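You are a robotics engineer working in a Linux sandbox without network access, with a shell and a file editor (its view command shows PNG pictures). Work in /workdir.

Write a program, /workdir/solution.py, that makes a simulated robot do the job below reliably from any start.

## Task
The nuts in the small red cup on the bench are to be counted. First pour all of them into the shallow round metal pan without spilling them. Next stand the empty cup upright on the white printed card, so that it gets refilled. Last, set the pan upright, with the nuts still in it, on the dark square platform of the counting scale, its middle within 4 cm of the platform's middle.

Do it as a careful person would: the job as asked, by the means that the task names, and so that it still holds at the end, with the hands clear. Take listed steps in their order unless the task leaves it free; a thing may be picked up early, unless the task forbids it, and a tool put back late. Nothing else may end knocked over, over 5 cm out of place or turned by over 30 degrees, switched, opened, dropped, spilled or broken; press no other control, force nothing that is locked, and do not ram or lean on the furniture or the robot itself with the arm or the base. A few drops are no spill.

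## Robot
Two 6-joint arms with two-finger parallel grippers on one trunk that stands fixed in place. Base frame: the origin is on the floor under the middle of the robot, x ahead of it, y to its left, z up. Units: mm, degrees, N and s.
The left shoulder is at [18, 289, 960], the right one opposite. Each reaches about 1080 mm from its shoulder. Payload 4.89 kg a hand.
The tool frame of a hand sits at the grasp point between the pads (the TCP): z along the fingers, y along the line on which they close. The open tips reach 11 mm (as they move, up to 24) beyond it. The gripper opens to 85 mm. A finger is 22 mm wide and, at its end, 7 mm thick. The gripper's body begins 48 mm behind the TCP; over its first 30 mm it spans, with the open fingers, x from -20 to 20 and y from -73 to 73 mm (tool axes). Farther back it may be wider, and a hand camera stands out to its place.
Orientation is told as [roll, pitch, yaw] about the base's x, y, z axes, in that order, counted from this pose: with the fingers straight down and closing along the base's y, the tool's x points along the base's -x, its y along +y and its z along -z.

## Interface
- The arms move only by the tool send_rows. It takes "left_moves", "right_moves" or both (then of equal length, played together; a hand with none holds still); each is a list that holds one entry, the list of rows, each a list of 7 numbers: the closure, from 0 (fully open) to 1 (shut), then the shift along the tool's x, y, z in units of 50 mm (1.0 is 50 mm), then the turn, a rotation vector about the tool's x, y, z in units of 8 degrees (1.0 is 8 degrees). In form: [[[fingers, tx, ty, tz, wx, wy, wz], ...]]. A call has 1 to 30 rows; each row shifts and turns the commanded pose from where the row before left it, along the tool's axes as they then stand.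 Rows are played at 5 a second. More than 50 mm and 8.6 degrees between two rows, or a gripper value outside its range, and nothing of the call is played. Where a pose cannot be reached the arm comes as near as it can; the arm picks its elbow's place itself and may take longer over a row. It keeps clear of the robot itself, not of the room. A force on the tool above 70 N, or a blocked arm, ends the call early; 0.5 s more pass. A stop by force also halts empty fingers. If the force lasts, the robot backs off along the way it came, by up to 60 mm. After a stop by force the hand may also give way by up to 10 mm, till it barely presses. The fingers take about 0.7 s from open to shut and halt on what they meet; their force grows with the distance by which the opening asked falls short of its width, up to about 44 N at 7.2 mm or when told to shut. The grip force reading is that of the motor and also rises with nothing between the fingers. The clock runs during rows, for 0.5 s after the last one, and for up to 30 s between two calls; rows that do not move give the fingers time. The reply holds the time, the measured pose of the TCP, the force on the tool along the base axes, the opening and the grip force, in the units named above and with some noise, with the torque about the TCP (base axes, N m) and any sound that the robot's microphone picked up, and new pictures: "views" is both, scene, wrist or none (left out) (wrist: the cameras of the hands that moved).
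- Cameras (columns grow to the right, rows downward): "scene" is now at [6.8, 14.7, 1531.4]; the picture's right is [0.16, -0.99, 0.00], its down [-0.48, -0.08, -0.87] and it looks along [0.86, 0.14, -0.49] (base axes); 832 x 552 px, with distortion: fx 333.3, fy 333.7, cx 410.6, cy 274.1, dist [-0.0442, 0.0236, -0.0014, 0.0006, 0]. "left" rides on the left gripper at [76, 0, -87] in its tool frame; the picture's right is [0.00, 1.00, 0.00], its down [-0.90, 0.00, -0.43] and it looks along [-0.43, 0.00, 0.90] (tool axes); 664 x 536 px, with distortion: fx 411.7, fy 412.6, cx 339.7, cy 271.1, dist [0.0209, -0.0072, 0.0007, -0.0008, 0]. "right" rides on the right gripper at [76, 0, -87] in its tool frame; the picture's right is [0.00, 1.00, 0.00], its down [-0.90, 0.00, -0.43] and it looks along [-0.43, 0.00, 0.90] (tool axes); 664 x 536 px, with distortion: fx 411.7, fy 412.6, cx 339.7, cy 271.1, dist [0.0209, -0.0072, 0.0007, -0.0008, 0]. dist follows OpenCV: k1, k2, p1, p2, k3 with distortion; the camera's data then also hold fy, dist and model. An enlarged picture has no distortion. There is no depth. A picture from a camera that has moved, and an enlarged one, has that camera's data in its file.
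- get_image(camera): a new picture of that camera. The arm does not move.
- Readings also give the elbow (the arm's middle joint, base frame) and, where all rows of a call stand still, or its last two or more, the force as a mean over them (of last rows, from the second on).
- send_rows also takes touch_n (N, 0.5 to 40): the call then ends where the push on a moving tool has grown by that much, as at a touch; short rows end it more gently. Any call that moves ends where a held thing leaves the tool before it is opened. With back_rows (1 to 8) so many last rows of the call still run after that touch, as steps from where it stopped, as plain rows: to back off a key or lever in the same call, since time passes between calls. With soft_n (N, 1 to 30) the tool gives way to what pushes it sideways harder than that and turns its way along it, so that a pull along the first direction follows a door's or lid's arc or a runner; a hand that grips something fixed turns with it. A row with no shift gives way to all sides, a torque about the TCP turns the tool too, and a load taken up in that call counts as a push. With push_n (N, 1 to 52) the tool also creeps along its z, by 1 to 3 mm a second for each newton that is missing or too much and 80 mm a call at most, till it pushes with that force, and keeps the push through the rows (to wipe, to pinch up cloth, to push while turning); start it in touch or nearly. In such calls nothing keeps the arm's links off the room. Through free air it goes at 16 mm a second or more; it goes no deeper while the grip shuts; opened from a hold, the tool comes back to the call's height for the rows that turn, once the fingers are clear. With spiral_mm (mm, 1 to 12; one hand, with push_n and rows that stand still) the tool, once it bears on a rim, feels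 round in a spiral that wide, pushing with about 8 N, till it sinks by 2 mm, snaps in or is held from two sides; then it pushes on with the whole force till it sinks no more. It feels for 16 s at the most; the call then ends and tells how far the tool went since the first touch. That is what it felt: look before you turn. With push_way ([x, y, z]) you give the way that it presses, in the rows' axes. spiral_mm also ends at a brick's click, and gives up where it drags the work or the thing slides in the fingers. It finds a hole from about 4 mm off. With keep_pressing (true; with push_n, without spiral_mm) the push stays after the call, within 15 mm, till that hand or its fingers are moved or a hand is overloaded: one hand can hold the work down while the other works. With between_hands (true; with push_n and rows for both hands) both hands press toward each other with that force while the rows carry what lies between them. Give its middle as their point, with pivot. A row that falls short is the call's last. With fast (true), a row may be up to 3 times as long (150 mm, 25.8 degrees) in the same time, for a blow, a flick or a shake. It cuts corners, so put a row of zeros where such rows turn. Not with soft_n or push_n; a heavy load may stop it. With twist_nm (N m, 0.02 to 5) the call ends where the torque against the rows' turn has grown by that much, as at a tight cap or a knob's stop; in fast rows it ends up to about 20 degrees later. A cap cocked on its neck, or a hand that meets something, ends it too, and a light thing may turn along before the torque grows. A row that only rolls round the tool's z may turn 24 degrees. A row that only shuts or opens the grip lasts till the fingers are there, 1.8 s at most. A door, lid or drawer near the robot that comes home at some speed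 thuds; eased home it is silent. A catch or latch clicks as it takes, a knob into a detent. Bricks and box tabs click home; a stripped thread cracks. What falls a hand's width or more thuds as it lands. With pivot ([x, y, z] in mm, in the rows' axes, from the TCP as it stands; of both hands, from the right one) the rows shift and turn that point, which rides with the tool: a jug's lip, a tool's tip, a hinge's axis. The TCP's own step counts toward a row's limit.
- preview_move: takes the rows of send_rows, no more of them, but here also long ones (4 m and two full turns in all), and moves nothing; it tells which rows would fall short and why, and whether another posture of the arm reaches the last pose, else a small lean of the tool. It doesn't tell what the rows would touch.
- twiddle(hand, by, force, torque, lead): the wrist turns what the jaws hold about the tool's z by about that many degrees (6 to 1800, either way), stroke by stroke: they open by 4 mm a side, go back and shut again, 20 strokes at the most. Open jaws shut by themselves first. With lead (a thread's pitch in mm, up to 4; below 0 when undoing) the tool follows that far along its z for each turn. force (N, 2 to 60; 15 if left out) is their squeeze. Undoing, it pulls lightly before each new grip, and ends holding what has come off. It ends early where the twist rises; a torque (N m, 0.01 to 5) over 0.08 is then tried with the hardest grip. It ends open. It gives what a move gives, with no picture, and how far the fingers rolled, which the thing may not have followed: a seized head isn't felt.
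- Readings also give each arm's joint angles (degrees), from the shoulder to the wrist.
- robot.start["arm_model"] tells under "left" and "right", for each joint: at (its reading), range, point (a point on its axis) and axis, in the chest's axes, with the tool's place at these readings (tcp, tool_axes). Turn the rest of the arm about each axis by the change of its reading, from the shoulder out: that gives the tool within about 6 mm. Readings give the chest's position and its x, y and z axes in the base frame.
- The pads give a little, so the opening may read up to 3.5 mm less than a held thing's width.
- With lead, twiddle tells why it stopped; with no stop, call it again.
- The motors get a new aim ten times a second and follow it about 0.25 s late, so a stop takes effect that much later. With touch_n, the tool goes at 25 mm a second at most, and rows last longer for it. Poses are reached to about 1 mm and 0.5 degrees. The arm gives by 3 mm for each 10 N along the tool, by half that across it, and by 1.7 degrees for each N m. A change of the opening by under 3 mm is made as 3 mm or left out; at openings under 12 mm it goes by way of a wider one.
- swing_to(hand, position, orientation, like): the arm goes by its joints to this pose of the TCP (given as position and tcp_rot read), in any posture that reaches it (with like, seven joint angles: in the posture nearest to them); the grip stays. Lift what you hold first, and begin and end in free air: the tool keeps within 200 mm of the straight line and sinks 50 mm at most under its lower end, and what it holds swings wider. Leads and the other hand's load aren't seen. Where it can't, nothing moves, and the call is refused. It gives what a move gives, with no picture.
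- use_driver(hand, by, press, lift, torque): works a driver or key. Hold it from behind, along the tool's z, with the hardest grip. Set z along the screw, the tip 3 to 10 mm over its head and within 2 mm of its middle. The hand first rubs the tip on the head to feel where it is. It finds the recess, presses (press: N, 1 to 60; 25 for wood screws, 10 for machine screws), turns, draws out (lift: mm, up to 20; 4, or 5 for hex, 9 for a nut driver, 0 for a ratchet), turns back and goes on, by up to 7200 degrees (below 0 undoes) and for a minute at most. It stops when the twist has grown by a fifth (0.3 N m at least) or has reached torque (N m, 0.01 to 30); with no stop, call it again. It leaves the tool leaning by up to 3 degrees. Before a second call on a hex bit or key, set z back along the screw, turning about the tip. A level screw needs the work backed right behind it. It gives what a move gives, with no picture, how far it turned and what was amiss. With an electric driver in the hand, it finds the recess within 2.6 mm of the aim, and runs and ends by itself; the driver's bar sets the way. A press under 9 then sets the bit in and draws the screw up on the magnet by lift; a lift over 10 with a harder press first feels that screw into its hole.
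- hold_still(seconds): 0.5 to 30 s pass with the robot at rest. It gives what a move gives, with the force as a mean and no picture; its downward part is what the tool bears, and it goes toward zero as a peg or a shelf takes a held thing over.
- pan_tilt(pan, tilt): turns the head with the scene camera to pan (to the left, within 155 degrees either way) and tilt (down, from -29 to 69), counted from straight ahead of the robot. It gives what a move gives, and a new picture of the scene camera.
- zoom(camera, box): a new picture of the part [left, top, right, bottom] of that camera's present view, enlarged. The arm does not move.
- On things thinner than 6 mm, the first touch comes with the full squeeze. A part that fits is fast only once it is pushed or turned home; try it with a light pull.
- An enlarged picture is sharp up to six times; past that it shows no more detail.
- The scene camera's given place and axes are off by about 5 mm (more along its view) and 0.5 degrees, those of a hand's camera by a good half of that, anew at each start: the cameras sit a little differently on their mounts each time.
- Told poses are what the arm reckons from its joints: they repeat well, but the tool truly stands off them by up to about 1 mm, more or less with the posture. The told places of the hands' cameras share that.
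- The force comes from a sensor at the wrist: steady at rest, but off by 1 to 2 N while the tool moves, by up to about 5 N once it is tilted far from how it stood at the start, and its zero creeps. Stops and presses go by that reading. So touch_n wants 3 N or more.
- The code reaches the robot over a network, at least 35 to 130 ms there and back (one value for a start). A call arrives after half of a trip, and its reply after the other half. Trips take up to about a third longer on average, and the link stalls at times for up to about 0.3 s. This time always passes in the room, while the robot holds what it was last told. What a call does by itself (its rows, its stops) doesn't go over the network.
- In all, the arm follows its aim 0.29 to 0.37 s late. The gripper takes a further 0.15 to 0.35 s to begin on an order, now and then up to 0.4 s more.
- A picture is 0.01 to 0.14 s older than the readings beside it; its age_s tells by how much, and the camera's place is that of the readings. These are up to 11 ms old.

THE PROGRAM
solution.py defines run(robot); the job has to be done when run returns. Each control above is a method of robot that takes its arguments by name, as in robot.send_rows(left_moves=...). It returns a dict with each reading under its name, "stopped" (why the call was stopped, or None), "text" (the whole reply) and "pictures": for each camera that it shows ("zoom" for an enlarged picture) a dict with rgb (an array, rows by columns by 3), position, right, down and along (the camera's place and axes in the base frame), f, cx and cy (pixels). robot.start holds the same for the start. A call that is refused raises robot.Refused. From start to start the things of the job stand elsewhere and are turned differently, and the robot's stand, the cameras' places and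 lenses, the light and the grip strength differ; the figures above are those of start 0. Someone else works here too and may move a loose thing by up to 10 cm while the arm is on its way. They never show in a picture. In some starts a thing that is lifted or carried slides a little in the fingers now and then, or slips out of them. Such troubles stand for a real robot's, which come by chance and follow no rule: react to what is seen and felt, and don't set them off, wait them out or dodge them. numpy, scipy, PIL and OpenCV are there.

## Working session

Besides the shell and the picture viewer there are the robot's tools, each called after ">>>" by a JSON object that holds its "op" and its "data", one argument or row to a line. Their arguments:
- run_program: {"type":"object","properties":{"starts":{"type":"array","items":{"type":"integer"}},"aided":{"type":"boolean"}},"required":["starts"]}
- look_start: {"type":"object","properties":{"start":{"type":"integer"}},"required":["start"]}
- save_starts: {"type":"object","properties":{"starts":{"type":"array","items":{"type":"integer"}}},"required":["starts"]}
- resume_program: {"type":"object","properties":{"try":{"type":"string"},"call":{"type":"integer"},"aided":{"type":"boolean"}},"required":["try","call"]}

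Start 0 reads:
t: 0.0
left_position: [448.2, 153.5, 1241.7]
left_tcp_rot: [-0.1, 0.0, -0.1]
left_ft_force: [0.0, 0.0, 0.0]
left_wrist_torque: [0.0, 0.0, 0.0]
left_width: 85.2
left_finger_force: 0.1
left_joint angles: [17.9, -3.7, 0.0, 79.0, 75.3, 89.9, 17.8]
left_elbow: [31.0, 422.0, 1384.0]
right_position: [362.8, -137.6, 1262.0]
right_tcp_rot: [0.2, 0.0, 0.0]
right_ft_force: [0.0, 0.0, 0.0]
right_wrist_torque: [0.0, 0.0, 0.0]
right_width: 85.2
right_finger_force: 0.1
right_joint angles: [24.0, -10.8, 0.0, 82.0, 71.2, 89.8, 24.0]
right_elbow: [-16.2, -445.9, 1377.1]
chest position: [0.2, -0.1, 959.9]
chest axes: [[1.0, 0.0, 0.0], [0.0, 1.0, 0.0], [0.0, 0.0, 1.0]]
head pan, tilt: [9.0, 29.0]
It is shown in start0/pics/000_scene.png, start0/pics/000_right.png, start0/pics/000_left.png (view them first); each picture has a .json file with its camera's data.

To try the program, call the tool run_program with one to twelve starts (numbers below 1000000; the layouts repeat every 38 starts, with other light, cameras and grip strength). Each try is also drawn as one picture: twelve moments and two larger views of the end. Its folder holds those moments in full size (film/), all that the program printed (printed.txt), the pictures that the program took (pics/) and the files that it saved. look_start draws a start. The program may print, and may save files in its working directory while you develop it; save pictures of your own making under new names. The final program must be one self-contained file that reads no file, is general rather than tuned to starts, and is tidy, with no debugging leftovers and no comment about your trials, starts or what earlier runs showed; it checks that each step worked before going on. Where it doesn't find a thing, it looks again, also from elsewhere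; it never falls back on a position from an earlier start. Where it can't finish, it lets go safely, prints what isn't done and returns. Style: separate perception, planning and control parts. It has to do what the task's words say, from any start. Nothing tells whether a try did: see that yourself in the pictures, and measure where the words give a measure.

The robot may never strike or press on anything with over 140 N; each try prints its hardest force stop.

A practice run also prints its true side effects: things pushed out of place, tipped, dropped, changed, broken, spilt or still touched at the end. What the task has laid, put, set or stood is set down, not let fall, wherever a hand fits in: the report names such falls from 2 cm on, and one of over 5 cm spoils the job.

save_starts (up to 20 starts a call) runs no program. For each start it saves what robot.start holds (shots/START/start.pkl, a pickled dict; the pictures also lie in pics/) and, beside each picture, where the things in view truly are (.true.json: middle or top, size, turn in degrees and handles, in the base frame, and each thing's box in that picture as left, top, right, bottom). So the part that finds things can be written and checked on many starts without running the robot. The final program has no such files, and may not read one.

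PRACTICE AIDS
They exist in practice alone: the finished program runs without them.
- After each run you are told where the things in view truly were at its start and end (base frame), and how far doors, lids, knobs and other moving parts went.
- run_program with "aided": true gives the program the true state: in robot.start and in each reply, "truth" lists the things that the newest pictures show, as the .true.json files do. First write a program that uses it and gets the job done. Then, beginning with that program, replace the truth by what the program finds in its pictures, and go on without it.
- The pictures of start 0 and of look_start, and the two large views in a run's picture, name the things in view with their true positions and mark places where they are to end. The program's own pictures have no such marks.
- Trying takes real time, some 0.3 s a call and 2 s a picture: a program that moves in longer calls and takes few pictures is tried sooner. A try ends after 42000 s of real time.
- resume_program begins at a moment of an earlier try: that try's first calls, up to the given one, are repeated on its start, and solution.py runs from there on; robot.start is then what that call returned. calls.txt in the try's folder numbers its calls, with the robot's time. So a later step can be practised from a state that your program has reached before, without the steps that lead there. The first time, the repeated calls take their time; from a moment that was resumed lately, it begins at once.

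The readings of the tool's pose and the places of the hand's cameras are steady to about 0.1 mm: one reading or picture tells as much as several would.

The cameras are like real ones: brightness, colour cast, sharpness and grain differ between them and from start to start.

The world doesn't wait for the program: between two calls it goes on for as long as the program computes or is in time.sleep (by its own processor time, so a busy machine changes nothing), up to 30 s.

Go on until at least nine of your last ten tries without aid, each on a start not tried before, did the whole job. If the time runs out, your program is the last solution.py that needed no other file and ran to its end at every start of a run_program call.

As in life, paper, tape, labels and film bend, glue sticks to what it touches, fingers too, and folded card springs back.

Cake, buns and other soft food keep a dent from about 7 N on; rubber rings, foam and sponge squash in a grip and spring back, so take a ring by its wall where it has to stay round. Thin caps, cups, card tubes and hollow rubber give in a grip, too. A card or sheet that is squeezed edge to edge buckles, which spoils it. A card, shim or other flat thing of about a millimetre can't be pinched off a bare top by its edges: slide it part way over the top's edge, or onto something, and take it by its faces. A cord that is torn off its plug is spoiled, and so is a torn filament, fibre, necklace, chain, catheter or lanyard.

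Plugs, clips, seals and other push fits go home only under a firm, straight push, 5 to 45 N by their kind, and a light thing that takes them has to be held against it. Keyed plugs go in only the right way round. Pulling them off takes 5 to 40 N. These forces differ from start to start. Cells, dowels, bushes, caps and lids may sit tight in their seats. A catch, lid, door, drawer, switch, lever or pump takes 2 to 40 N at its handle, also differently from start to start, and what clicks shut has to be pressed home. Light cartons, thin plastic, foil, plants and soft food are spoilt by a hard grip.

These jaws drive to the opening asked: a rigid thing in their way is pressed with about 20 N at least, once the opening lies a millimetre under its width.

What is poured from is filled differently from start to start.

```bash
cd /workdir; ls -laR . | head -50; cat start0/pics/*.json; nproc; free -g; python3 -c "import cv2, numpy, scipy; print(cv2.__version__, numpy.__version__, scipy.__version__)"; python3 --version
```

```text
.:
total 16
drwxr-xr-x  4 agent agent 4096 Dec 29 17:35 .
drwxr-xr-x 22 root  root  4096 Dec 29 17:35 ..
drwxr-xr-x  2 agent agent 4096 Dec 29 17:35 pics
drwxr-xr-x  3 agent agent 4096 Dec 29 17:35 start0

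./pics:
total 8
drwxr-xr-x 2 agent agent 4096 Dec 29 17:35 .
drwxr-xr-x 4 agent agent 4096 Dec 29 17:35 ..

./start0:
total 12
drwxr-xr-x 3 agent agent 4096 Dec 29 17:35 .
drwxr-xr-x 4 agent agent 4096 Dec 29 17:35 ..
drwxr-xr-x 2 agent agent 4096 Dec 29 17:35 pics

./start0/pics:
total 1336
drwxr-xr-x 2 agent agent   4096 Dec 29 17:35 .
drwxr-xr-x 3 agent agent   4096 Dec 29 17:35 ..
-rw-r--r-- 1 agent agent    273 Jan  1  1970 000_left.json
-rw-r--r-- 1 agent agent 412027 Jan  1  1970 000_left.png
-rw-r--r-- 1 agent agent    273 Jan  1  1970 000_right.json
-rw-r--r-- 1 agent agent 399590 Jan  1  1970 000_right.png
-rw-r--r-- 1 agent agent    271 Jan  1  1970 000_scene.json
-rw-r--r-- 1 agent agent 531957 Jan  1  1970 000_scene.png
{"position": [372.8, 153.6, 1328.7], "right": [0.0019, 1.0, -0.002], "down": [0.9031, -0.0008, 0.4296], "along": [0.4296, -0.0026, -0.9031], "f": 411.7, "cx": 339.7, "cy": 271.1, "fy": 412.6, "dist": [0.0209, -0.0072, 0.0007, -0.0008, 0], "model": "radial", "age_s": 0.026}{"position": [286.5, -138.3, 1349.4], "right": [0.0014, 1.0, 0.0022], "down": [0.9032, -0.0022, 0.4292], "along": [0.4292, 0.0014, -0.9032], "f": 411.7, "cx": 339.7, "cy": 271.1, "fy": 412.6, "dist": [0.0209, -0.0072, 0.0007, -0.0008, 0], "model": "radial", "age_s": 0.034}{"position": [6.8, 14.7, 1531.4], "right": [0.1565, -0.9877, 0.0], "down": [-0.4795, -0.076, -0.8742], "along": [0.8635, 0.1368, -0.4855], "f": 333.3, "cx": 410.6, "cy": 274.1, "fy": 333.7, "dist": [-0.0442, 0.0236, -0.0014, 0.0006, 0], "model": "radial", "age_s": 0.038}2
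               total        used        free      shared  buff/cache   available
Mem:               3           0           3           0           0           3
Swap:              0           0           0
4.12.0 2.3.5 1.16.1
Python 3.13.15
```

View /workdir/start0/pics/000_scene.png

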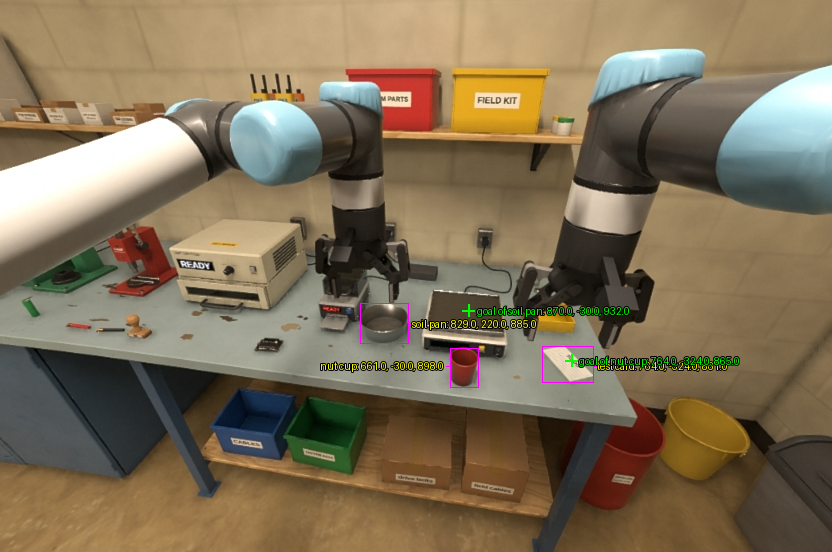

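View /workdir/start0/pics/000_right.png

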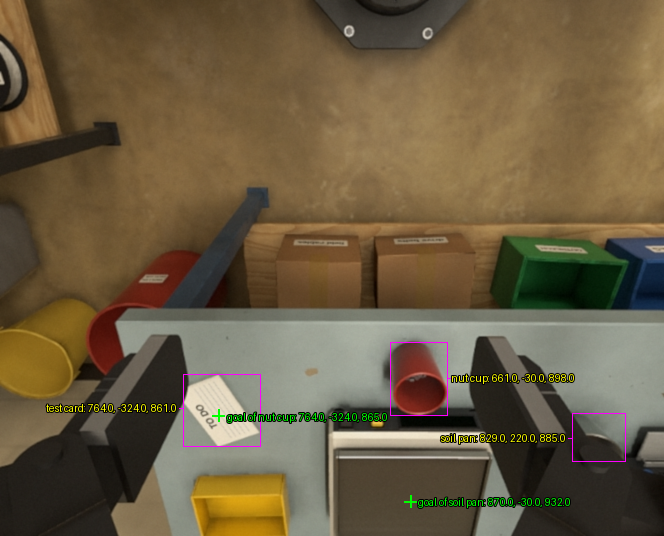

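View /workdir/start0/pics/000_left.png

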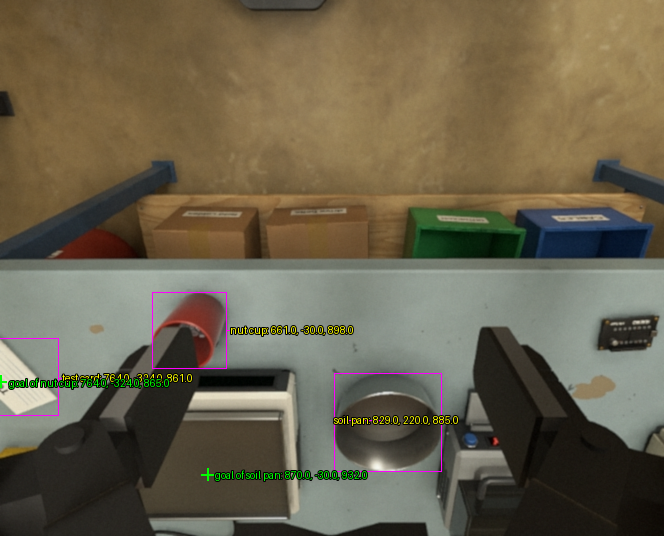

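>>> {"op": "save_starts", "data": {
  "starts": [0,1,2,3,4,5,6,7,8,9,10,11,12,13,14,15,16,17,18,19]
}}

```text
shots/0: start.pkl, pics/000_scene.true.json, pics/000_right.true.json, pics/000_left.true.json
shots/1: start.pkl, pics/000_scene.true.json, pics/000_right.true.json, pics/000_left.true.json
shots/2: start.pkl, pics/000_scene.true.json, pics/000_right.true.json, pics/000_left.true.json
shots/3: start.pkl, pics/000_scene.true.json, pics/000_right.true.json, pics/000_left.true.json
shots/4: start.pkl, pics/000_scene.true.json, pics/000_right.true.json, pics/000_left.true.json
shots/5: start.pkl, pics/000_scene.true.json, pics/000_right.true.json, pics/000_left.true.json
shots/6: start.pkl, pics/000_scene.true.json, pics/000_right.true.json, pics/000_left.true.json
shots/7: start.pkl, pics/000_scene.true.json, pics/000_right.true.json, pics/000_left.true.json
shots/8: start.pkl, pics/000_scene.true.json, pics/000_right.true.json, pics/000_left.true.json
shots/9: start.pkl, pics/000_scene.true.json, pics/000_right.true.json, pics/000_left.true.json
shots/10: start.pkl, pics/000_scene.true.json, pics/000_right.true.json, pics/000_left.true.json
shots/11: start.pkl, pics/000_scene.true.json, pics/000_right.true.json, pics/000_left.true.json
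shots/12: start.pkl, pics/000_scene.true.json, pics/000_right.true.json, pics/000_left.true.json
shots/13: start.pkl, pics/000_scene.true.json, pics/000_right.true.json, pics/000_left.true.json
shots/14: start.pkl, pics/000_scene.true.json, pics/000_right.true.json, pics/000_left.true.json
shots/15: start.pkl, pics/000_scene.true.json, pics/000_right.true.json, pics/000_left.true.json
shots/16: start.pkl, pics/000_scene.true.json, pics/000_right.true.json, pics/000_left.true.json
shots/17: start.pkl, pics/000_scene.true.json, pics/000_right.true.json, pics/000_left.true.json
shots/18: start.pkl, pics/000_scene.true.json, pics/000_right.true.json, pics/000_left.true.json
shots/19: start.pkl, pics/000_scene.true.json, pics/000_right.true.json, pics/000_left.true.json
```

```bash
cd /workdir; ls -R shots/0; cat shots/0/pics/000_scene.true.json; echo; python3 -c "
import pickle
d=pickle.load(open('shots/0/start.pkl','rb'))
for k,v in d.items():
    if k=='pictures':
        for c,p in v.items():
            print(c,{a:(b if a!='rgb' else b.shape) for a,b in p.items()})
    else: print(k,':',v)
"
```

```text
shots/0:
pics
start.pkl

shots/0/pics:
000_left.json
000_left.png
000_left.true.json
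000_right.json
000_right.png
000_right.true.json
000_scene.json
000_scene.png
000_scene.true.json
{"time_s": 0.0, "things": [{"name": "nut cup", "centre": [661.0, -30.0, 898.0], "size": [70.0, 68.0, 75.0], "yaw": 127.0, "tilt": 0, "foot_top_z": [860.0, 935.0], "box": [450, 348, 478, 387]}, {"name": "soil pan", "centre": [829.0, 220.0, 885.0], "size": [150.0, 146.0, 50.0], "yaw": 96.0, "tilt": 0, "foot_top_z": [860.0, 910.0], "box": [360, 303, 408, 343]}, {"name": "test card", "centre": [764.0, -324.0, 861.0], "size": [127.0, 76.0, 2.0], "yaw": -156.0, "tilt": 0, "foot_top_z": [860.0, 862.0], "box": [542, 346, 593, 382]}, {"name": "counting scale pan top", "top": [870.0, -30.0, 932.0], "size": [200.0, 180.0], "yaw": -90.0}]}
stopped : None
text : t: 0.0
left_position: [448.2, 153.5, 1241.7]
left_tcp_rot: [-0.1, 0.0, -0.1]
left_ft_force: [0.0, 0.0, 0.0]
left_wrist_torque: [0.0, 0.0, 0.0]
left_width: 85.2
left_finger_force: 0.1
left_joint angles: [17.9, -3.7, 0.0, 79.0, 75.3, 89.9, 17.8]
left_elbow: [31.0, 422.0, 1384.0]
right_position: [362.8, -137.6, 1262.0]
right_tcp_rot: [0.2, 0.0, 0.0]
right_ft_force: [0.0, 0.0, 0.0]
right_wrist_torque: [0.0, 0.0, 0.0]
right_width: 85.2
right_finger_force: 0.1
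right_joint angles: [24.0, -10.8, 0.0, 82.0, 71.2, 89.8, 24.0]
right_elbow: [-16.2, -445.9, 1377.1]
chest position: [0.2, -0.1, 959.9]
chest axes: [[1.0, 0.0, 0.0], [0.0, 1.0, 0.0], [0.0, 0.0, 1.0]]
head pan, tilt: [9.0, 29.0]
t : 0.0
left_position : [448.2, 153.5, 1241.7]
left_tcp_rot : [-0.1, 0.0, -0.1]
left_ft_force : [0.0, 0.0, 0.0]
left_wrist_torque : [0.0, 0.0, 0.0]
left_width : 85.2
left_finger_force : 0.1
left_joint angles : [17.9, -3.7, 0.0, 79.0, 75.3, 89.9, 17.8]
left_elbow : [31.0, 422.0, 1384.0]
right_position : [362.8, -137.6, 1262.0]
right_tcp_rot : [0.2, 0.0, 0.0]
right_ft_force : [0.0, 0.0, 0.0]
right_wrist_torque : [0.0, 0.0, 0.0]
right_width : 85.2
right_finger_force : 0.1
right_joint angles : [24.0, -10.8, 0.0, 82.0, 71.2, 89.8, 24.0]
right_elbow : [-16.2, -445.9, 1377.1]
chest position : [0.2, -0.1, 959.9]
chest axes : [[1.0, 0.0, 0.0], [0.0, 1.0, 0.0], [0.0, 0.0, 1.0]]
head pan, tilt : [9.0, 29.0]
scene {'position': array([   6.8,   14.7, 1531.4]), 'right': array([ 0.1565, -0.9877,  0.    ]), 'down': array([-0.4795, -0.076 , -0.8742]), 'along': array([ 0.8635,  0.1368, -0.4855]), 'f': 333.3, 'cx': 410.6, 'cy': 274.1, 'fy': 333.7, 'dist': array([-0.0442,  0.0236, -0.0014,  0.0006,  0.    ]), 'model': 'radial', 'age_s': 0.038, 'rgb': (552, 832, 3)}
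right {'position': array([ 286.5, -138.3, 1349.4]), 'right': array([0.0014, 1.    , 0.0022]), 'down': array([ 0.9032, -0.0022,  0.4292]), 'along': array([ 0.4292,  0.0014, -0.9032]), 'f': 411.7, 'cx': 339.7, 'cy': 271.1, 'fy': 412.6, 'dist': array([ 0.0209, -0.0072,  0.0007, -0.0008,  0.    ]), 'model': 'radial', 'age_s': 0.034, 'rgb': (536, 664, 3)}
left {'position': array([ 372.8,  153.6, 1328.7]), 'right': array([ 0.0019,  1.    , -0.002 ]), 'down': array([ 9.031e-01, -8.000e-04,  4.296e-01]), 'along': array([ 0.4296, -0.0026, -0.9031]), 'f': 411.7, 'cx': 339.7, 'cy': 271.1, 'fy': 412.6, 'dist': array([ 0.0209, -0.0072,  0.0007, -0.0008,  0.    ]), 'model': 'radial', 'age_s': 0.026, 'rgb': (536, 664, 3)}
arm_model : {'left': {'at': [17.88, -3.75, 0.0, 79.04, 75.29, 89.93, 17.83], 'range': [[-170.0, 170.0], [-95.0, 112.0], [0.0, 0.0], [2.0, 164.0], [-66.0, 273.0], [-170.0, 170.0], [-175.0, 175.0]], 'point': [[60.0, 420.0, 0.0], [17.6, 288.7, 0.0], [17.6, 288.7, 0.0], [31.4, 421.9, 424.1], [392.2, 305.4, 523.6], [353.2, 184.6, 523.6], [448.4, 153.7, 423.6]], 'axis': [[0.0, 0.0, -1.0], [0.3071, 0.9517, 0.0], [0.0, 0.0, 0.0], [0.3071, 0.9517, 0.0], [-0.3071, -0.9517, 0.0], [0.9517, -0.3071, 0.0], [0.0004, 0.0012, 1.0]], 'slides': [False, False, False, False, False, False, False], 'tcp': [448.3, 153.6, 281.6], 'tool_axes': [[-1.0, 0.001, 0.0004], [0.001, 1.0, -0.0012], [-0.0004, -0.0012, -1.0]]}, 'right': {'at': [23.98, -10.82, 0.0, 82.01, 71.22, 89.81, 24.01], 'range': [[-170.0, 170.0], [-95.0, 112.0], [0.0, 0.0], [2.0, 164.0], [-66.0, 273.0], [-170.0, 170.0], [-175.0, 175.0]], 'point': [[60.0, -420.0, 0.0], [3.9, -293.9, 0.0], [3.9, -293.9, 0.0], [-15.7, -446.0, 417.4], [323.3, -295.2, 543.9], [271.7, -179.2, 543.9], [362.9, -138.2, 443.9]], 'axis': [[0.0, 0.0, 1.0], [-0.4065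, 0.9137, 0.0], [0.0, 0.0, 0.0], [-0.4065, 0.9137, 0.0], [0.4065, -0.9137, 0.0], [-0.9137, -0.4065, -0.0006], [-0.0008, 0.0033, -1.0]], 'slides': [False, False, False, False, False, False, False], 'tcp': [362.8, -137.7, 301.9], 'tool_axes': [[-1.0, 0.0004, 0.0008], [0.0004, 1.0, 0.0033], [-0.0008, 0.0033, -1.0]]}}
```

>>> {"op": "save_starts", "data": {
  "starts": [20,21,22,23,24,25,26,27,28,29,30,31,32,33,34,35,36,37,38,39]
}}

```text
shots/20: start.pkl, pics/000_scene.true.json, pics/000_right.true.json, pics/000_left.true.json
shots/21: start.pkl, pics/000_scene.true.json, pics/000_right.true.json, pics/000_left.true.json
shots/22: start.pkl, pics/000_scene.true.json, pics/000_right.true.json, pics/000_left.true.json
shots/23: start.pkl, pics/000_scene.true.json, pics/000_right.true.json, pics/000_left.true.json
shots/24: start.pkl, pics/000_scene.true.json, pics/000_right.true.json, pics/000_left.true.json
shots/25: start.pkl, pics/000_scene.true.json, pics/000_right.true.json, pics/000_left.true.json
shots/26: start.pkl, pics/000_scene.true.json, pics/000_right.true.json, pics/000_left.true.json
shots/27: start.pkl, pics/000_scene.true.json, pics/000_right.true.json, pics/000_left.true.json
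shots/28: start.pkl, pics/000_scene.true.json, pics/000_right.true.json, pics/000_left.true.json
shots/29: start.pkl, pics/000_scene.true.json, pics/000_right.true.json, pics/000_left.true.json
shots/30: start.pkl, pics/000_scene.true.json, pics/000_right.true.json, pics/000_left.true.json
shots/31: start.pkl, pics/000_scene.true.json, pics/000_right.true.json, pics/000_left.true.json
shots/32: start.pkl, pics/000_scene.true.json, pics/000_right.true.json, pics/000_left.true.json
shots/33: start.pkl, pics/000_scene.true.json, pics/000_right.true.json, pics/000_left.true.json
shots/34: start.pkl, pics/000_scene.true.json, pics/000_right.true.json, pics/000_left.true.json
shots/35: start.pkl, pics/000_scene.true.json, pics/000_right.true.json, pics/000_left.true.json
shots/36: start.pkl, pics/000_scene.true.json, pics/000_right.true.json, pics/000_left.true.json
shots/37: start.pkl, pics/000_scene.true.json, pics/000_right.true.json, pics/000_left.true.json
shots/38: start.pkl, pics/000_scene.true.json, pics/000_right.true.json, pics/000_left.true.json
shots/39: start.pkl, pics/000_scene.true.json, pics/000_right.true.json, pics/000_left.true.json
```

```bash
cd /workdir; mkdir -p dev; cat > dev/summ.py <<'E'
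import pickle, json, glob, numpy as np
for s in range(40):
    d=pickle.load(open(f'shots/{s}/start.pkl','rb'))
    T={}
    seen={}
    for c in ['scene','left','right']:
        for t in json.load(open(f'shots/{s}/pics/000_{c}.true.json'))['things']:
            T[t['name']]=t; seen.setdefault(t['name'],'');seen[t['name']]+=c[0]
    out=f"{s:2d} "
    for n in ['nut cup','soil pan','test card','counting scale pan top']:
        t=T.get(n)
        if t is None: out+=f'| {n} MISSING'; continue
        p=t.get('centre',t.get('top'))
        out+=f"| {[int(x) for x in p]} {[int(x) for x in t['size']]} {int(t['yaw'])} {seen[n]} "
    print(out, [n for n in T if n not in ['nut cup','soil pan','test card','counting scale pan top']])
    print('     ',d['left_position'],d['right_position'],d['head pan, tilt'],d['chest position'], d['left_tcp_rot'])
E
python3 dev/summ.py
python3 - <<'E'
import cv2, numpy as np
for k in range(5):
    ims=[cv2.imread(f'/workdir/shots/{s}/pics/000_scene.png') for s in range(8*k,8*k+8)]
    for i,im in enumerate(ims): cv2.putText(im,str(8*k+i),(10,30),0,1,(0,255,0),2)
    ims=[im[100:500] for im in ims]
    cv2.imwrite(f'/workdir/dev/sheet{k}.png',np.vstack([np.hstack(ims[i:i+2]) for i in range(0,8,2)]))
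E
```

```text
 0 | [661, -30, 898] [70, 68, 75] 127 slr | [829, 220, 885] [150, 146, 50] 96 slr | [764, -324, 861] [127, 76, 2] -156 slr | [870, -30, 932] [200, 180] -90 slr  []
      [448.2, 153.5, 1241.7] [362.8, -137.6, 1262.0] [9.0, 29.0] [0.2, -0.1, 959.9] [-0.1, 0.0, -0.1]
 1 | [659, -169, 898] [70, 68, 75] -5 slr | [710, 200, 885] [150, 146, 50] 0 slr | [657, -344, 861] [127, 76, 2] -142 slr | [870, -30, 932] [200, 180] -90 slr  ['counting scale switch', 'counting scale tare key']
      [433.5, 193.5, 1262.4] [546.7, -310.2, 1200.7] [-2.6, 49.7] [-0.3, 0.1, 960.0] [0.0, -0.1, 0.0]
 2 | [583, -5, 898] [70, 68, 75] -104 slr | [613, 194, 885] [150, 146, 50] -105 slr | [754, -286, 861] [127, 76, 2] -17 slr | [820, -30, 932] [200, 180] -90 slr  ['counting scale switch']
      [417.5, 225.5, 1256.9] [437.3, -183.8, 1256.4] [6.8, 46.0] [-0.1, 0.0, 960.1] [0.0, 0.0, 0.0]
 3 | [644, -7, 898] [70, 68, 75] -44 slr | [675, 245, 885] [150, 146, 50] -5 slr | [656, -314, 861] [127, 76, 2] 167 slr | [870, 20, 932] [200, 180] -90 slr  ['label printer print key', 'label printer lid', 'pasted circuit board']
      [590.1, 313.3, 1182.1] [369.4, -118.2, 1252.3] [3.1, 33.1] [0.0, -0.0, 960.0] [0.0, 0.0, 0.0]
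 4 | [683, -13, 898] [70, 68, 75] -119 slr | [783, 211, 885] [150, 146, 50] 15 slr | [708, -152, 861] [127, 76, 2] 25 slr | [920, -30, 932] [200, 180] -90 slr  []
      [415.6, 228.6, 1266.4] [455.5, -130.9, 1217.4] [-3.9, 36.4] [-0.0, 0.0, 960.0] [0.0, 0.0, 0.0]
 5 | [672, -77, 898] [70, 68, 75] -33 slr | [657, 197, 885] [150, 146, 50] -3 slr | [820, -265, 861] [127, 76, 2] -171 slr | [870, -30, 932] [200, 180] -90 slr  ['counting scale switch', 'counting scale tare key']
      [505.1, 243.6, 1224.8] [527.6, -189.3, 1190.3] [-3.8, 35.2] [-0.0, 0.0, 960.3] [0.1, 0.0, 0.1]
 6 | [692, 141, 898] [70, 68, 75] -4 slr | [682, 275, 885] [150, 146, 50] -89 slr | [723, -233, 861] [127, 76, 2] -177 slr | [870, 20, 932] [200, 180] -90 slr  ['label printer print key', 'counting scale switch', 'counting scale tare key']
      [540.7, 278.7, 1186.0] [463.1, -102.1, 1210.4] [-7.3, 41.7] [-0.1, -0.1, 960.2] [0.0, 0.0, 0.0]
 7 | [686, 37, 898] [70, 68, 75] 68 slr | [730, 212, 885] [150, 146, 50] -73 slr | [710, -392, 861] [127, 76, 2] -130 slr | [920, -30, 932] [200, 180] -90 slr  ['counting scale switch', 'counting scale tare key']
      [421.4, 217.3, 1271.1] [507.5, -238.1, 1185.5] [5.6, 37.0] [0.0, -0.1, 960.1] [0.0, 0.0, 0.0]
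 8 | [717, 22, 898] [70, 68, 75] 72 slr | [792, 268, 885] [150, 146, 50] 0 slr | [747, -272, 861] [127, 76, 2] 110 slr | [920, 20, 932] [200, 180] -90 slr  ['counting scale switch', 'counting scale tare key']
      [440.4, 178.1, 1250.7] [519.5, -210.0, 1197.7] [8.6, 44.8] [0.2, -0.1, 960.0] [-0.1, 0.0, 0.2]
 9 | [643, -186, 898] [70, 68, 75] -99 slr | [688, 143, 885] [150, 146, 50] 11 slr | [664, -454, 861] [127, 76, 2] 17 slr | [870, -80, 932] [200, 180] -90 slr  ['counting scale switch', 'counting scale tare key']
      [381.2, 70.8, 1219.4] [484.0, -283.3, 1205.3] [-19.6, 43.1] [-0.1, 0.1, 960.2] [0.0, 0.0, -0.1]
10 | [643, 48, 898] [70, 68, 75] 173 slr | [723, 193, 885] [150, 146, 50] -81 slr | [656, -254, 861] [127, 76, 2] 125 slr | [870, -30, 932] [200, 180] -90 slr  []
      [496.9, 260.2, 1206.9] [432.7, -195.6, 1272.7] [-6.7, 30.0] [-0.1, 0.1, 960.2] [0.0, 0.0, 0.0]
11 | [690, -135, 898] [70, 68, 75] 22 slr | [666, 268, 885] [150, 146, 50] 162 slr | [792, -278, 861] [127, 76, 2] 97 slr | [870, -30, 932] [200, 180] -90 slr  ['label printer print key']
      [550.6, 244.3, 1200.5] [366.4, -126.9, 1286.5] [4.8, 43.6] [-0.0, -0.1, 960.0] [0.0, 0.0, 0.0]
12 | [768, 148, 898] [70, 68, 75] 1 slr | [663, 276, 885] [150, 146, 50] 176 slr | [699, -304, 861] [127, 76, 2] -61 slr | [870, -30, 932] [200, 180] -90 slr  ['counting scale switch', 'counting scale tare key']
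      [426.1, 207.9, 1270.8] [525.9, -195.6, 1195.2] [11.4, 32.6] [0.0, -0.1, 960.0] [0.0, 0.0, 0.0]
13 | [621, -179, 898] [70, 68, 75] -102 slr | [692, 168, 885] [150, 146, 50] 5 slr | [638, -372, 861] [127, 76, 2] -89 slr | [820, -80, 932] [200, 180] -90 slr  ['counting scale switch', 'counting scale tare key']
      [458.9, 119.2, 1221.4] [436.3, -185.0, 1254.9] [4.0, 45.0] [0.0, 0.1, 960.3] [0.0, 0.0, 0.0]
14 | [695, -39, 898] [70, 68, 75] -115 slr | [736, 249, 885] [150, 146, 50] 5 slr | [724, -360, 861] [127, 76, 2] 174 slr | [920, -30, 932] [200, 180] -90 slr  []
      [519.5, 210.6, 1200.9] [440.3, -176.4, 1232.3] [7.9, 29.6] [0.0, -0.0, 960.0] [0.0, 0.0, 0.0]
15 | [637, 1, 898] [70, 68, 75] -170 slr | [678, 276, 885] [150, 146, 50] 172 slr | [773, -248, 861] [127, 76, 2] -128 slr | [870, -30, 932] [200, 180] -90 slr  []
      [406.9, 243.9, 1275.4] [372.4, -108.6, 1258.5] [-0.3, 48.4] [0.1, 0.2, 960.1] [0.0, 0.0, 0.1]
16 | [705, -102, 898] [70, 68, 75] 13 slr | [712, 263, 885] [150, 146, 50] 3 slr | [810, -283, 861] [127, 76, 2] -10 slr | [920, -30, 932] [200, 180] -90 slr  []
      [433.7, 192.2, 1269.0] [454.2, -134.6, 1229.1] [6.6, 40.2] [-0.1, 0.0, 960.0] [0.0, 0.0, 0.0]
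17 | [741, -123, 898] [70, 68, 75] -78 slr | [719, 348, 885] [150, 146, 50] -6 slr | [757, -360, 861] [127, 76, 2] -151 slr | [920, -30, 932] [200, 180] -90 slr  ['counting scale tare key']
      [436.6, 186.5, 1265.2] [504.7, -243.8, 1191.0] [-4.4, 32.5] [-0.1, 0.0, 960.0] [-0.1, 0.0, 0.1]
18 | [682, -95, 898] [70, 68, 75] -65 slr | [858, 196, 885] [150, 146, 50] 7 slr | [804, -334, 861] [127, 76, 2] -38 slr | [870, -30, 932] [200, 180] -90 slr  []
      [429.7, 201.9, 1251.7] [422.3, -215.2, 1263.3] [5.8, 45.5] [0.1, -0.0, 959.9] [0.0, 0.0, 0.0]
19 | [684, 8, 898] [70, 68, 75] 3 slr | [734, 197, 885] [150, 146, 50] -92 slr | [790, -249, 861] [127, 76, 2] -163 slr | [920, -30, 932] [200, 180] -90 slr  []
      [423.6, 213.4, 1251.6] [368.5, -122.1, 1255.5] [8.5, 33.7] [0.1, -0.0, 959.8] [0.0, 0.0, 0.0]
20 | [649, 29, 898] [70, 68, 75] 108 slr | [666, 376, 885] [150, 146, 50] 180 slr | [667, -185, 861] [127, 76, 2] -118 slr | [870, -30, 932] [200, 180] -90 slr  ['counting scale switch']
      [402.3, 251.1, 1272.7] [447.1, -157.9, 1231.8] [-1.1, 50.6] [-0.1, -0.1, 960.1] [0.0, 0.0, 0.0]
21 | [706, 107, 898] [70, 68, 75] -158 slr | [722, 246, 885] [150, 146, 50] -85 slr | [750, -314, 861] [127, 76, 2] 101 slr | [920, -30, 932] [200, 180] -90 slr  []
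      [475.9, 296.7, 1258.6] [450.2, -148.7, 1198.9] [-2.8, 29.1] [-0.0, -0.1, 959.9] [0.0, 0.1, 0.0]
22 | [668, -90, 898] [70, 68, 75] 79 slr | [710, 200, 885] [150, 146, 50] 0 slr | [757, -378, 861] [127, 76, 2] -173 slr | [870, -30, 932] [200, 180] -90 slr  ['counting scale switch', 'counting scale tare key']
      [369.3, 119.7, 1263.3] [496.7, -260.3, 1221.5] [-2.2, 37.2] [-0.1, -0.1, 960.0] [0.0, 0.0, 0.0]
23 | [618, 27, 898] [70, 68, 75] -172 slr | [673, 254, 885] [150, 146, 50] -158 slr | [717, -307, 861] [127, 76, 2] -100 slr | [820, 20, 932] [200, 180] -90 slr  []
      [442.2, 171.9, 1247.1] [358.9, -147.3, 1284.7] [11.6, 30.4] [-0.0, -0.0, 959.9] [0.0, 0.0, 0.0]
24 | [615, 12, 898] [70, 68, 75] 80 slr | [709, 169, 885] [150, 146, 50] -3 slr | [626, -312, 861] [127, 76, 2] -103 slr | [820, -80, 932] [200, 180] -90 slr  ['counting scale switch', 'counting scale tare key']
      [450.8, 147.6, 1192.3] [437.7, -182.1, 1242.6] [-10.7, 45.9] [-0.0, 0.0, 960.1] [0.0, 0.0, 0.0]
25 | [673, -167, 898] [70, 68, 75] -66 slr | [671, 332, 885] [150, 146, 50] -88 slr | [777, -398, 861] [127, 76, 2] 170 slr | [870, -30, 932] [200, 180] -90 slr  []
      [500.3, 252.9, 1199.6] [362.6, -137.8, 1290.1] [9.8, 29.0] [-0.0, -0.1, 960.1] [0.0, -0.1, 0.0]
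26 | [663, 42, 898] [70, 68, 75] -124 slr | [672, 236, 885] [150, 146, 50] 1 slr | [771, -256, 861] [127, 76, 2] 2 slr | [870, -30, 932] [200, 180] -90 slr  []
      [406.6, 243.9, 1263.7] [370.7, -115.2, 1274.4] [11.9, 31.9] [-0.1, -0.0, 960.2] [0.0, 0.0, 0.0]
27 | [604, 84, 898] [70, 68, 75] -6 slr | [781, 129, 885] [150, 146, 50] 178 slr | [675, -403, 861] [127, 76, 2] 57 slr | [820, -80, 932] [200, 180] -90 slr  ['counting scale switch', 'counting scale tare key']
      [356.6, 153.3, 1274.0] [433.4, -192.5, 1250.9] [-17.6, 36.9] [0.1, -0.2, 960.0] [0.0, 0.1, 0.0]
28 | [706, -84, 898] [70, 68, 75] 89 slr | [802, 195, 885] [150, 146, 50] -3 slr | [708, -379, 861] [127, 76, 2] -18 slr | [920, -30, 932] [200, 180] -90 slr  []
      [535.9, 164.2, 1182.8] [446.4, -160.0, 1246.3] [-2.1, 36.0] [-0.1, -0.0, 960.2] [0.0, 0.0, 0.0]
29 | [734, -146, 898] [70, 68, 75] -87 slr | [727, 265, 885] [150, 146, 50] -101 slr | [730, -363, 861] [127, 76, 2] -50 slr | [920, -30, 932] [200, 180] -90 slr  ['counting scale switch']
      [435.9, 187.3, 1225.4] [500.6, -251.4, 1210.6] [-2.5, 44.8] [0.1, -0.1, 960.1] [0.0, 0.0, 0.0]
30 | [640, -16, 898] [70, 68, 75] -115 slr | [728, 237, 885] [150, 146, 50] -2 slr | [752, -303, 861] [127, 76, 2] -171 slr | [870, 20, 932] [200, 180] -90 slr  ['counting scale switch', 'counting scale tare key']
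      [443.4, 170.0, 1240.9] [519.7, -209.1, 1190.1] [1.2, 44.2] [-0.2, 0.1, 960.1] [0.0, -0.1, 0.0]
31 | [740, -78, 898] [70, 68, 75] -26 slr | [732, 131, 885] [150, 146, 50] 5 slr | [809, -298, 861] [127, 76, 2] -34 slr | [920, -80, 932] [200, 180] -90 slr  []
      [507.3, 238.6, 1215.6] [434.6, -190.3, 1237.0] [-6.6, 35.3] [0.1, -0.1, 960.2] [0.0, 0.0, 0.0]
32 | [684, -55, 898] [70, 68, 75] -63 slr | [721, 198, 885] [150, 146, 50] -166 slr | [690, -347, 861] [127, 76, 2] 109 slr | [870, -30, 932] [200, 180] -90 slr  ['counting scale switch', 'counting scale tare key']
      [447.9, 155.4, 1213.1] [499.0, -255.6, 1207.1] [-2.4, 42.9] [-0.0, -0.1, 960.0] [0.0, 0.0, 0.0]
33 | [682, 11, 898] [70, 68, 75] 133 slr | [669, 349, 885] [150, 146, 50] 81 slr | [719, -233, 861] [127, 76, 2] 167 slr | [870, 20, 932] [200, 180] -90 slr  []
      [468.7, 307.4, 1268.7] [363.7, -135.4, 1272.0] [-0.1, 30.9] [0.1, 0.2, 960.0] [0.0, 0.0, 0.0]
34 | [678, -48, 898] [70, 68, 75] -153 slr | [710, 250, 885] [150, 146, 50] 0 slr | [653, -272, 861] [127, 76, 2] 38 slr | [870, 20, 932] [200, 180] -90 slr  ['counting scale tare key']
      [524.9, 196.2, 1201.5] [438.5, -180.1, 1248.5] [6.9, 35.2] [0.2, 0.0, 959.9] [0.0, 0.0, 0.0]
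35 | [585, -35, 898] [70, 68, 75] -39 slr | [621, 226, 885] [150, 146, 50] -71 slr | [698, -395, 861] [127, 76, 2] 135 slr | [820, -30, 932] [200, 180] -90 slr  ['counting scale switch', 'counting scale tare key', 'label printer print key']
      [513.8, 223.9, 1215.8] [452.7, -142.1, 1203.1] [-5.9, 42.6] [-0.1, -0.0, 960.1] [0.0, 0.0, 0.0]
36 | [644, -48, 898] [70, 68, 75] -113 slr | [879, 250, 885] [150, 146, 50] 9 slr | [782, -263, 861] [127, 76, 2] -133 slr | [870, 20, 932] [200, 180] -90 slr  ['counting scale switch', 'counting scale tare key']
      [426.7, 207.0, 1274.7] [520.3, -208.0, 1212.3] [8.0, 46.2] [0.0, 0.3, 960.2] [0.0, 0.0, 0.0]
37 | [651, -231, 898] [70, 68, 75] -3 slr | [735, 215, 885] [150, 146, 50] -86 slr | [766, -360, 861] [127, 76, 2] 89 slr | [870, -30, 932] [200, 180] -90 slr  []
      [432.7, 193.6, 1251.4] [441.9, -171.9, 1255.6] [2.4, 37.6] [-0.0, -0.0, 960.0] [0.0, 0.0, 0.0]
38 | [661, -30, 898] [70, 68, 75] 127 slr | [829, 220, 885] [150, 146, 50] 96 slr | [764, -324, 861] [127, 76, 2] -156 slr | [870, -30, 932] [200, 180] -90 slr  []
      [433.6, 192.4, 1258.1] [439.1, -180.4, 1229.2] [-12.8, 39.7] [-0.1, -0.1, 959.9] [0.0, 0.0, 0.0]
39 | [659, -169, 898] [70, 68, 75] -5 slr | [710, 200, 885] [150, 146, 50] 0 slr | [657, -344, 861] [127, 76, 2] -142 slr | [870, -30, 932] [200, 180] -90 slr  ['counting scale switch', 'counting scale tare key']
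      [425.3, 209.9, 1254.7] [492.0, -267.9, 1202.3] [-4.0, 44.3] [-0.1, -0.2, 959.9] [0.0, 0.0, 0.0]
```

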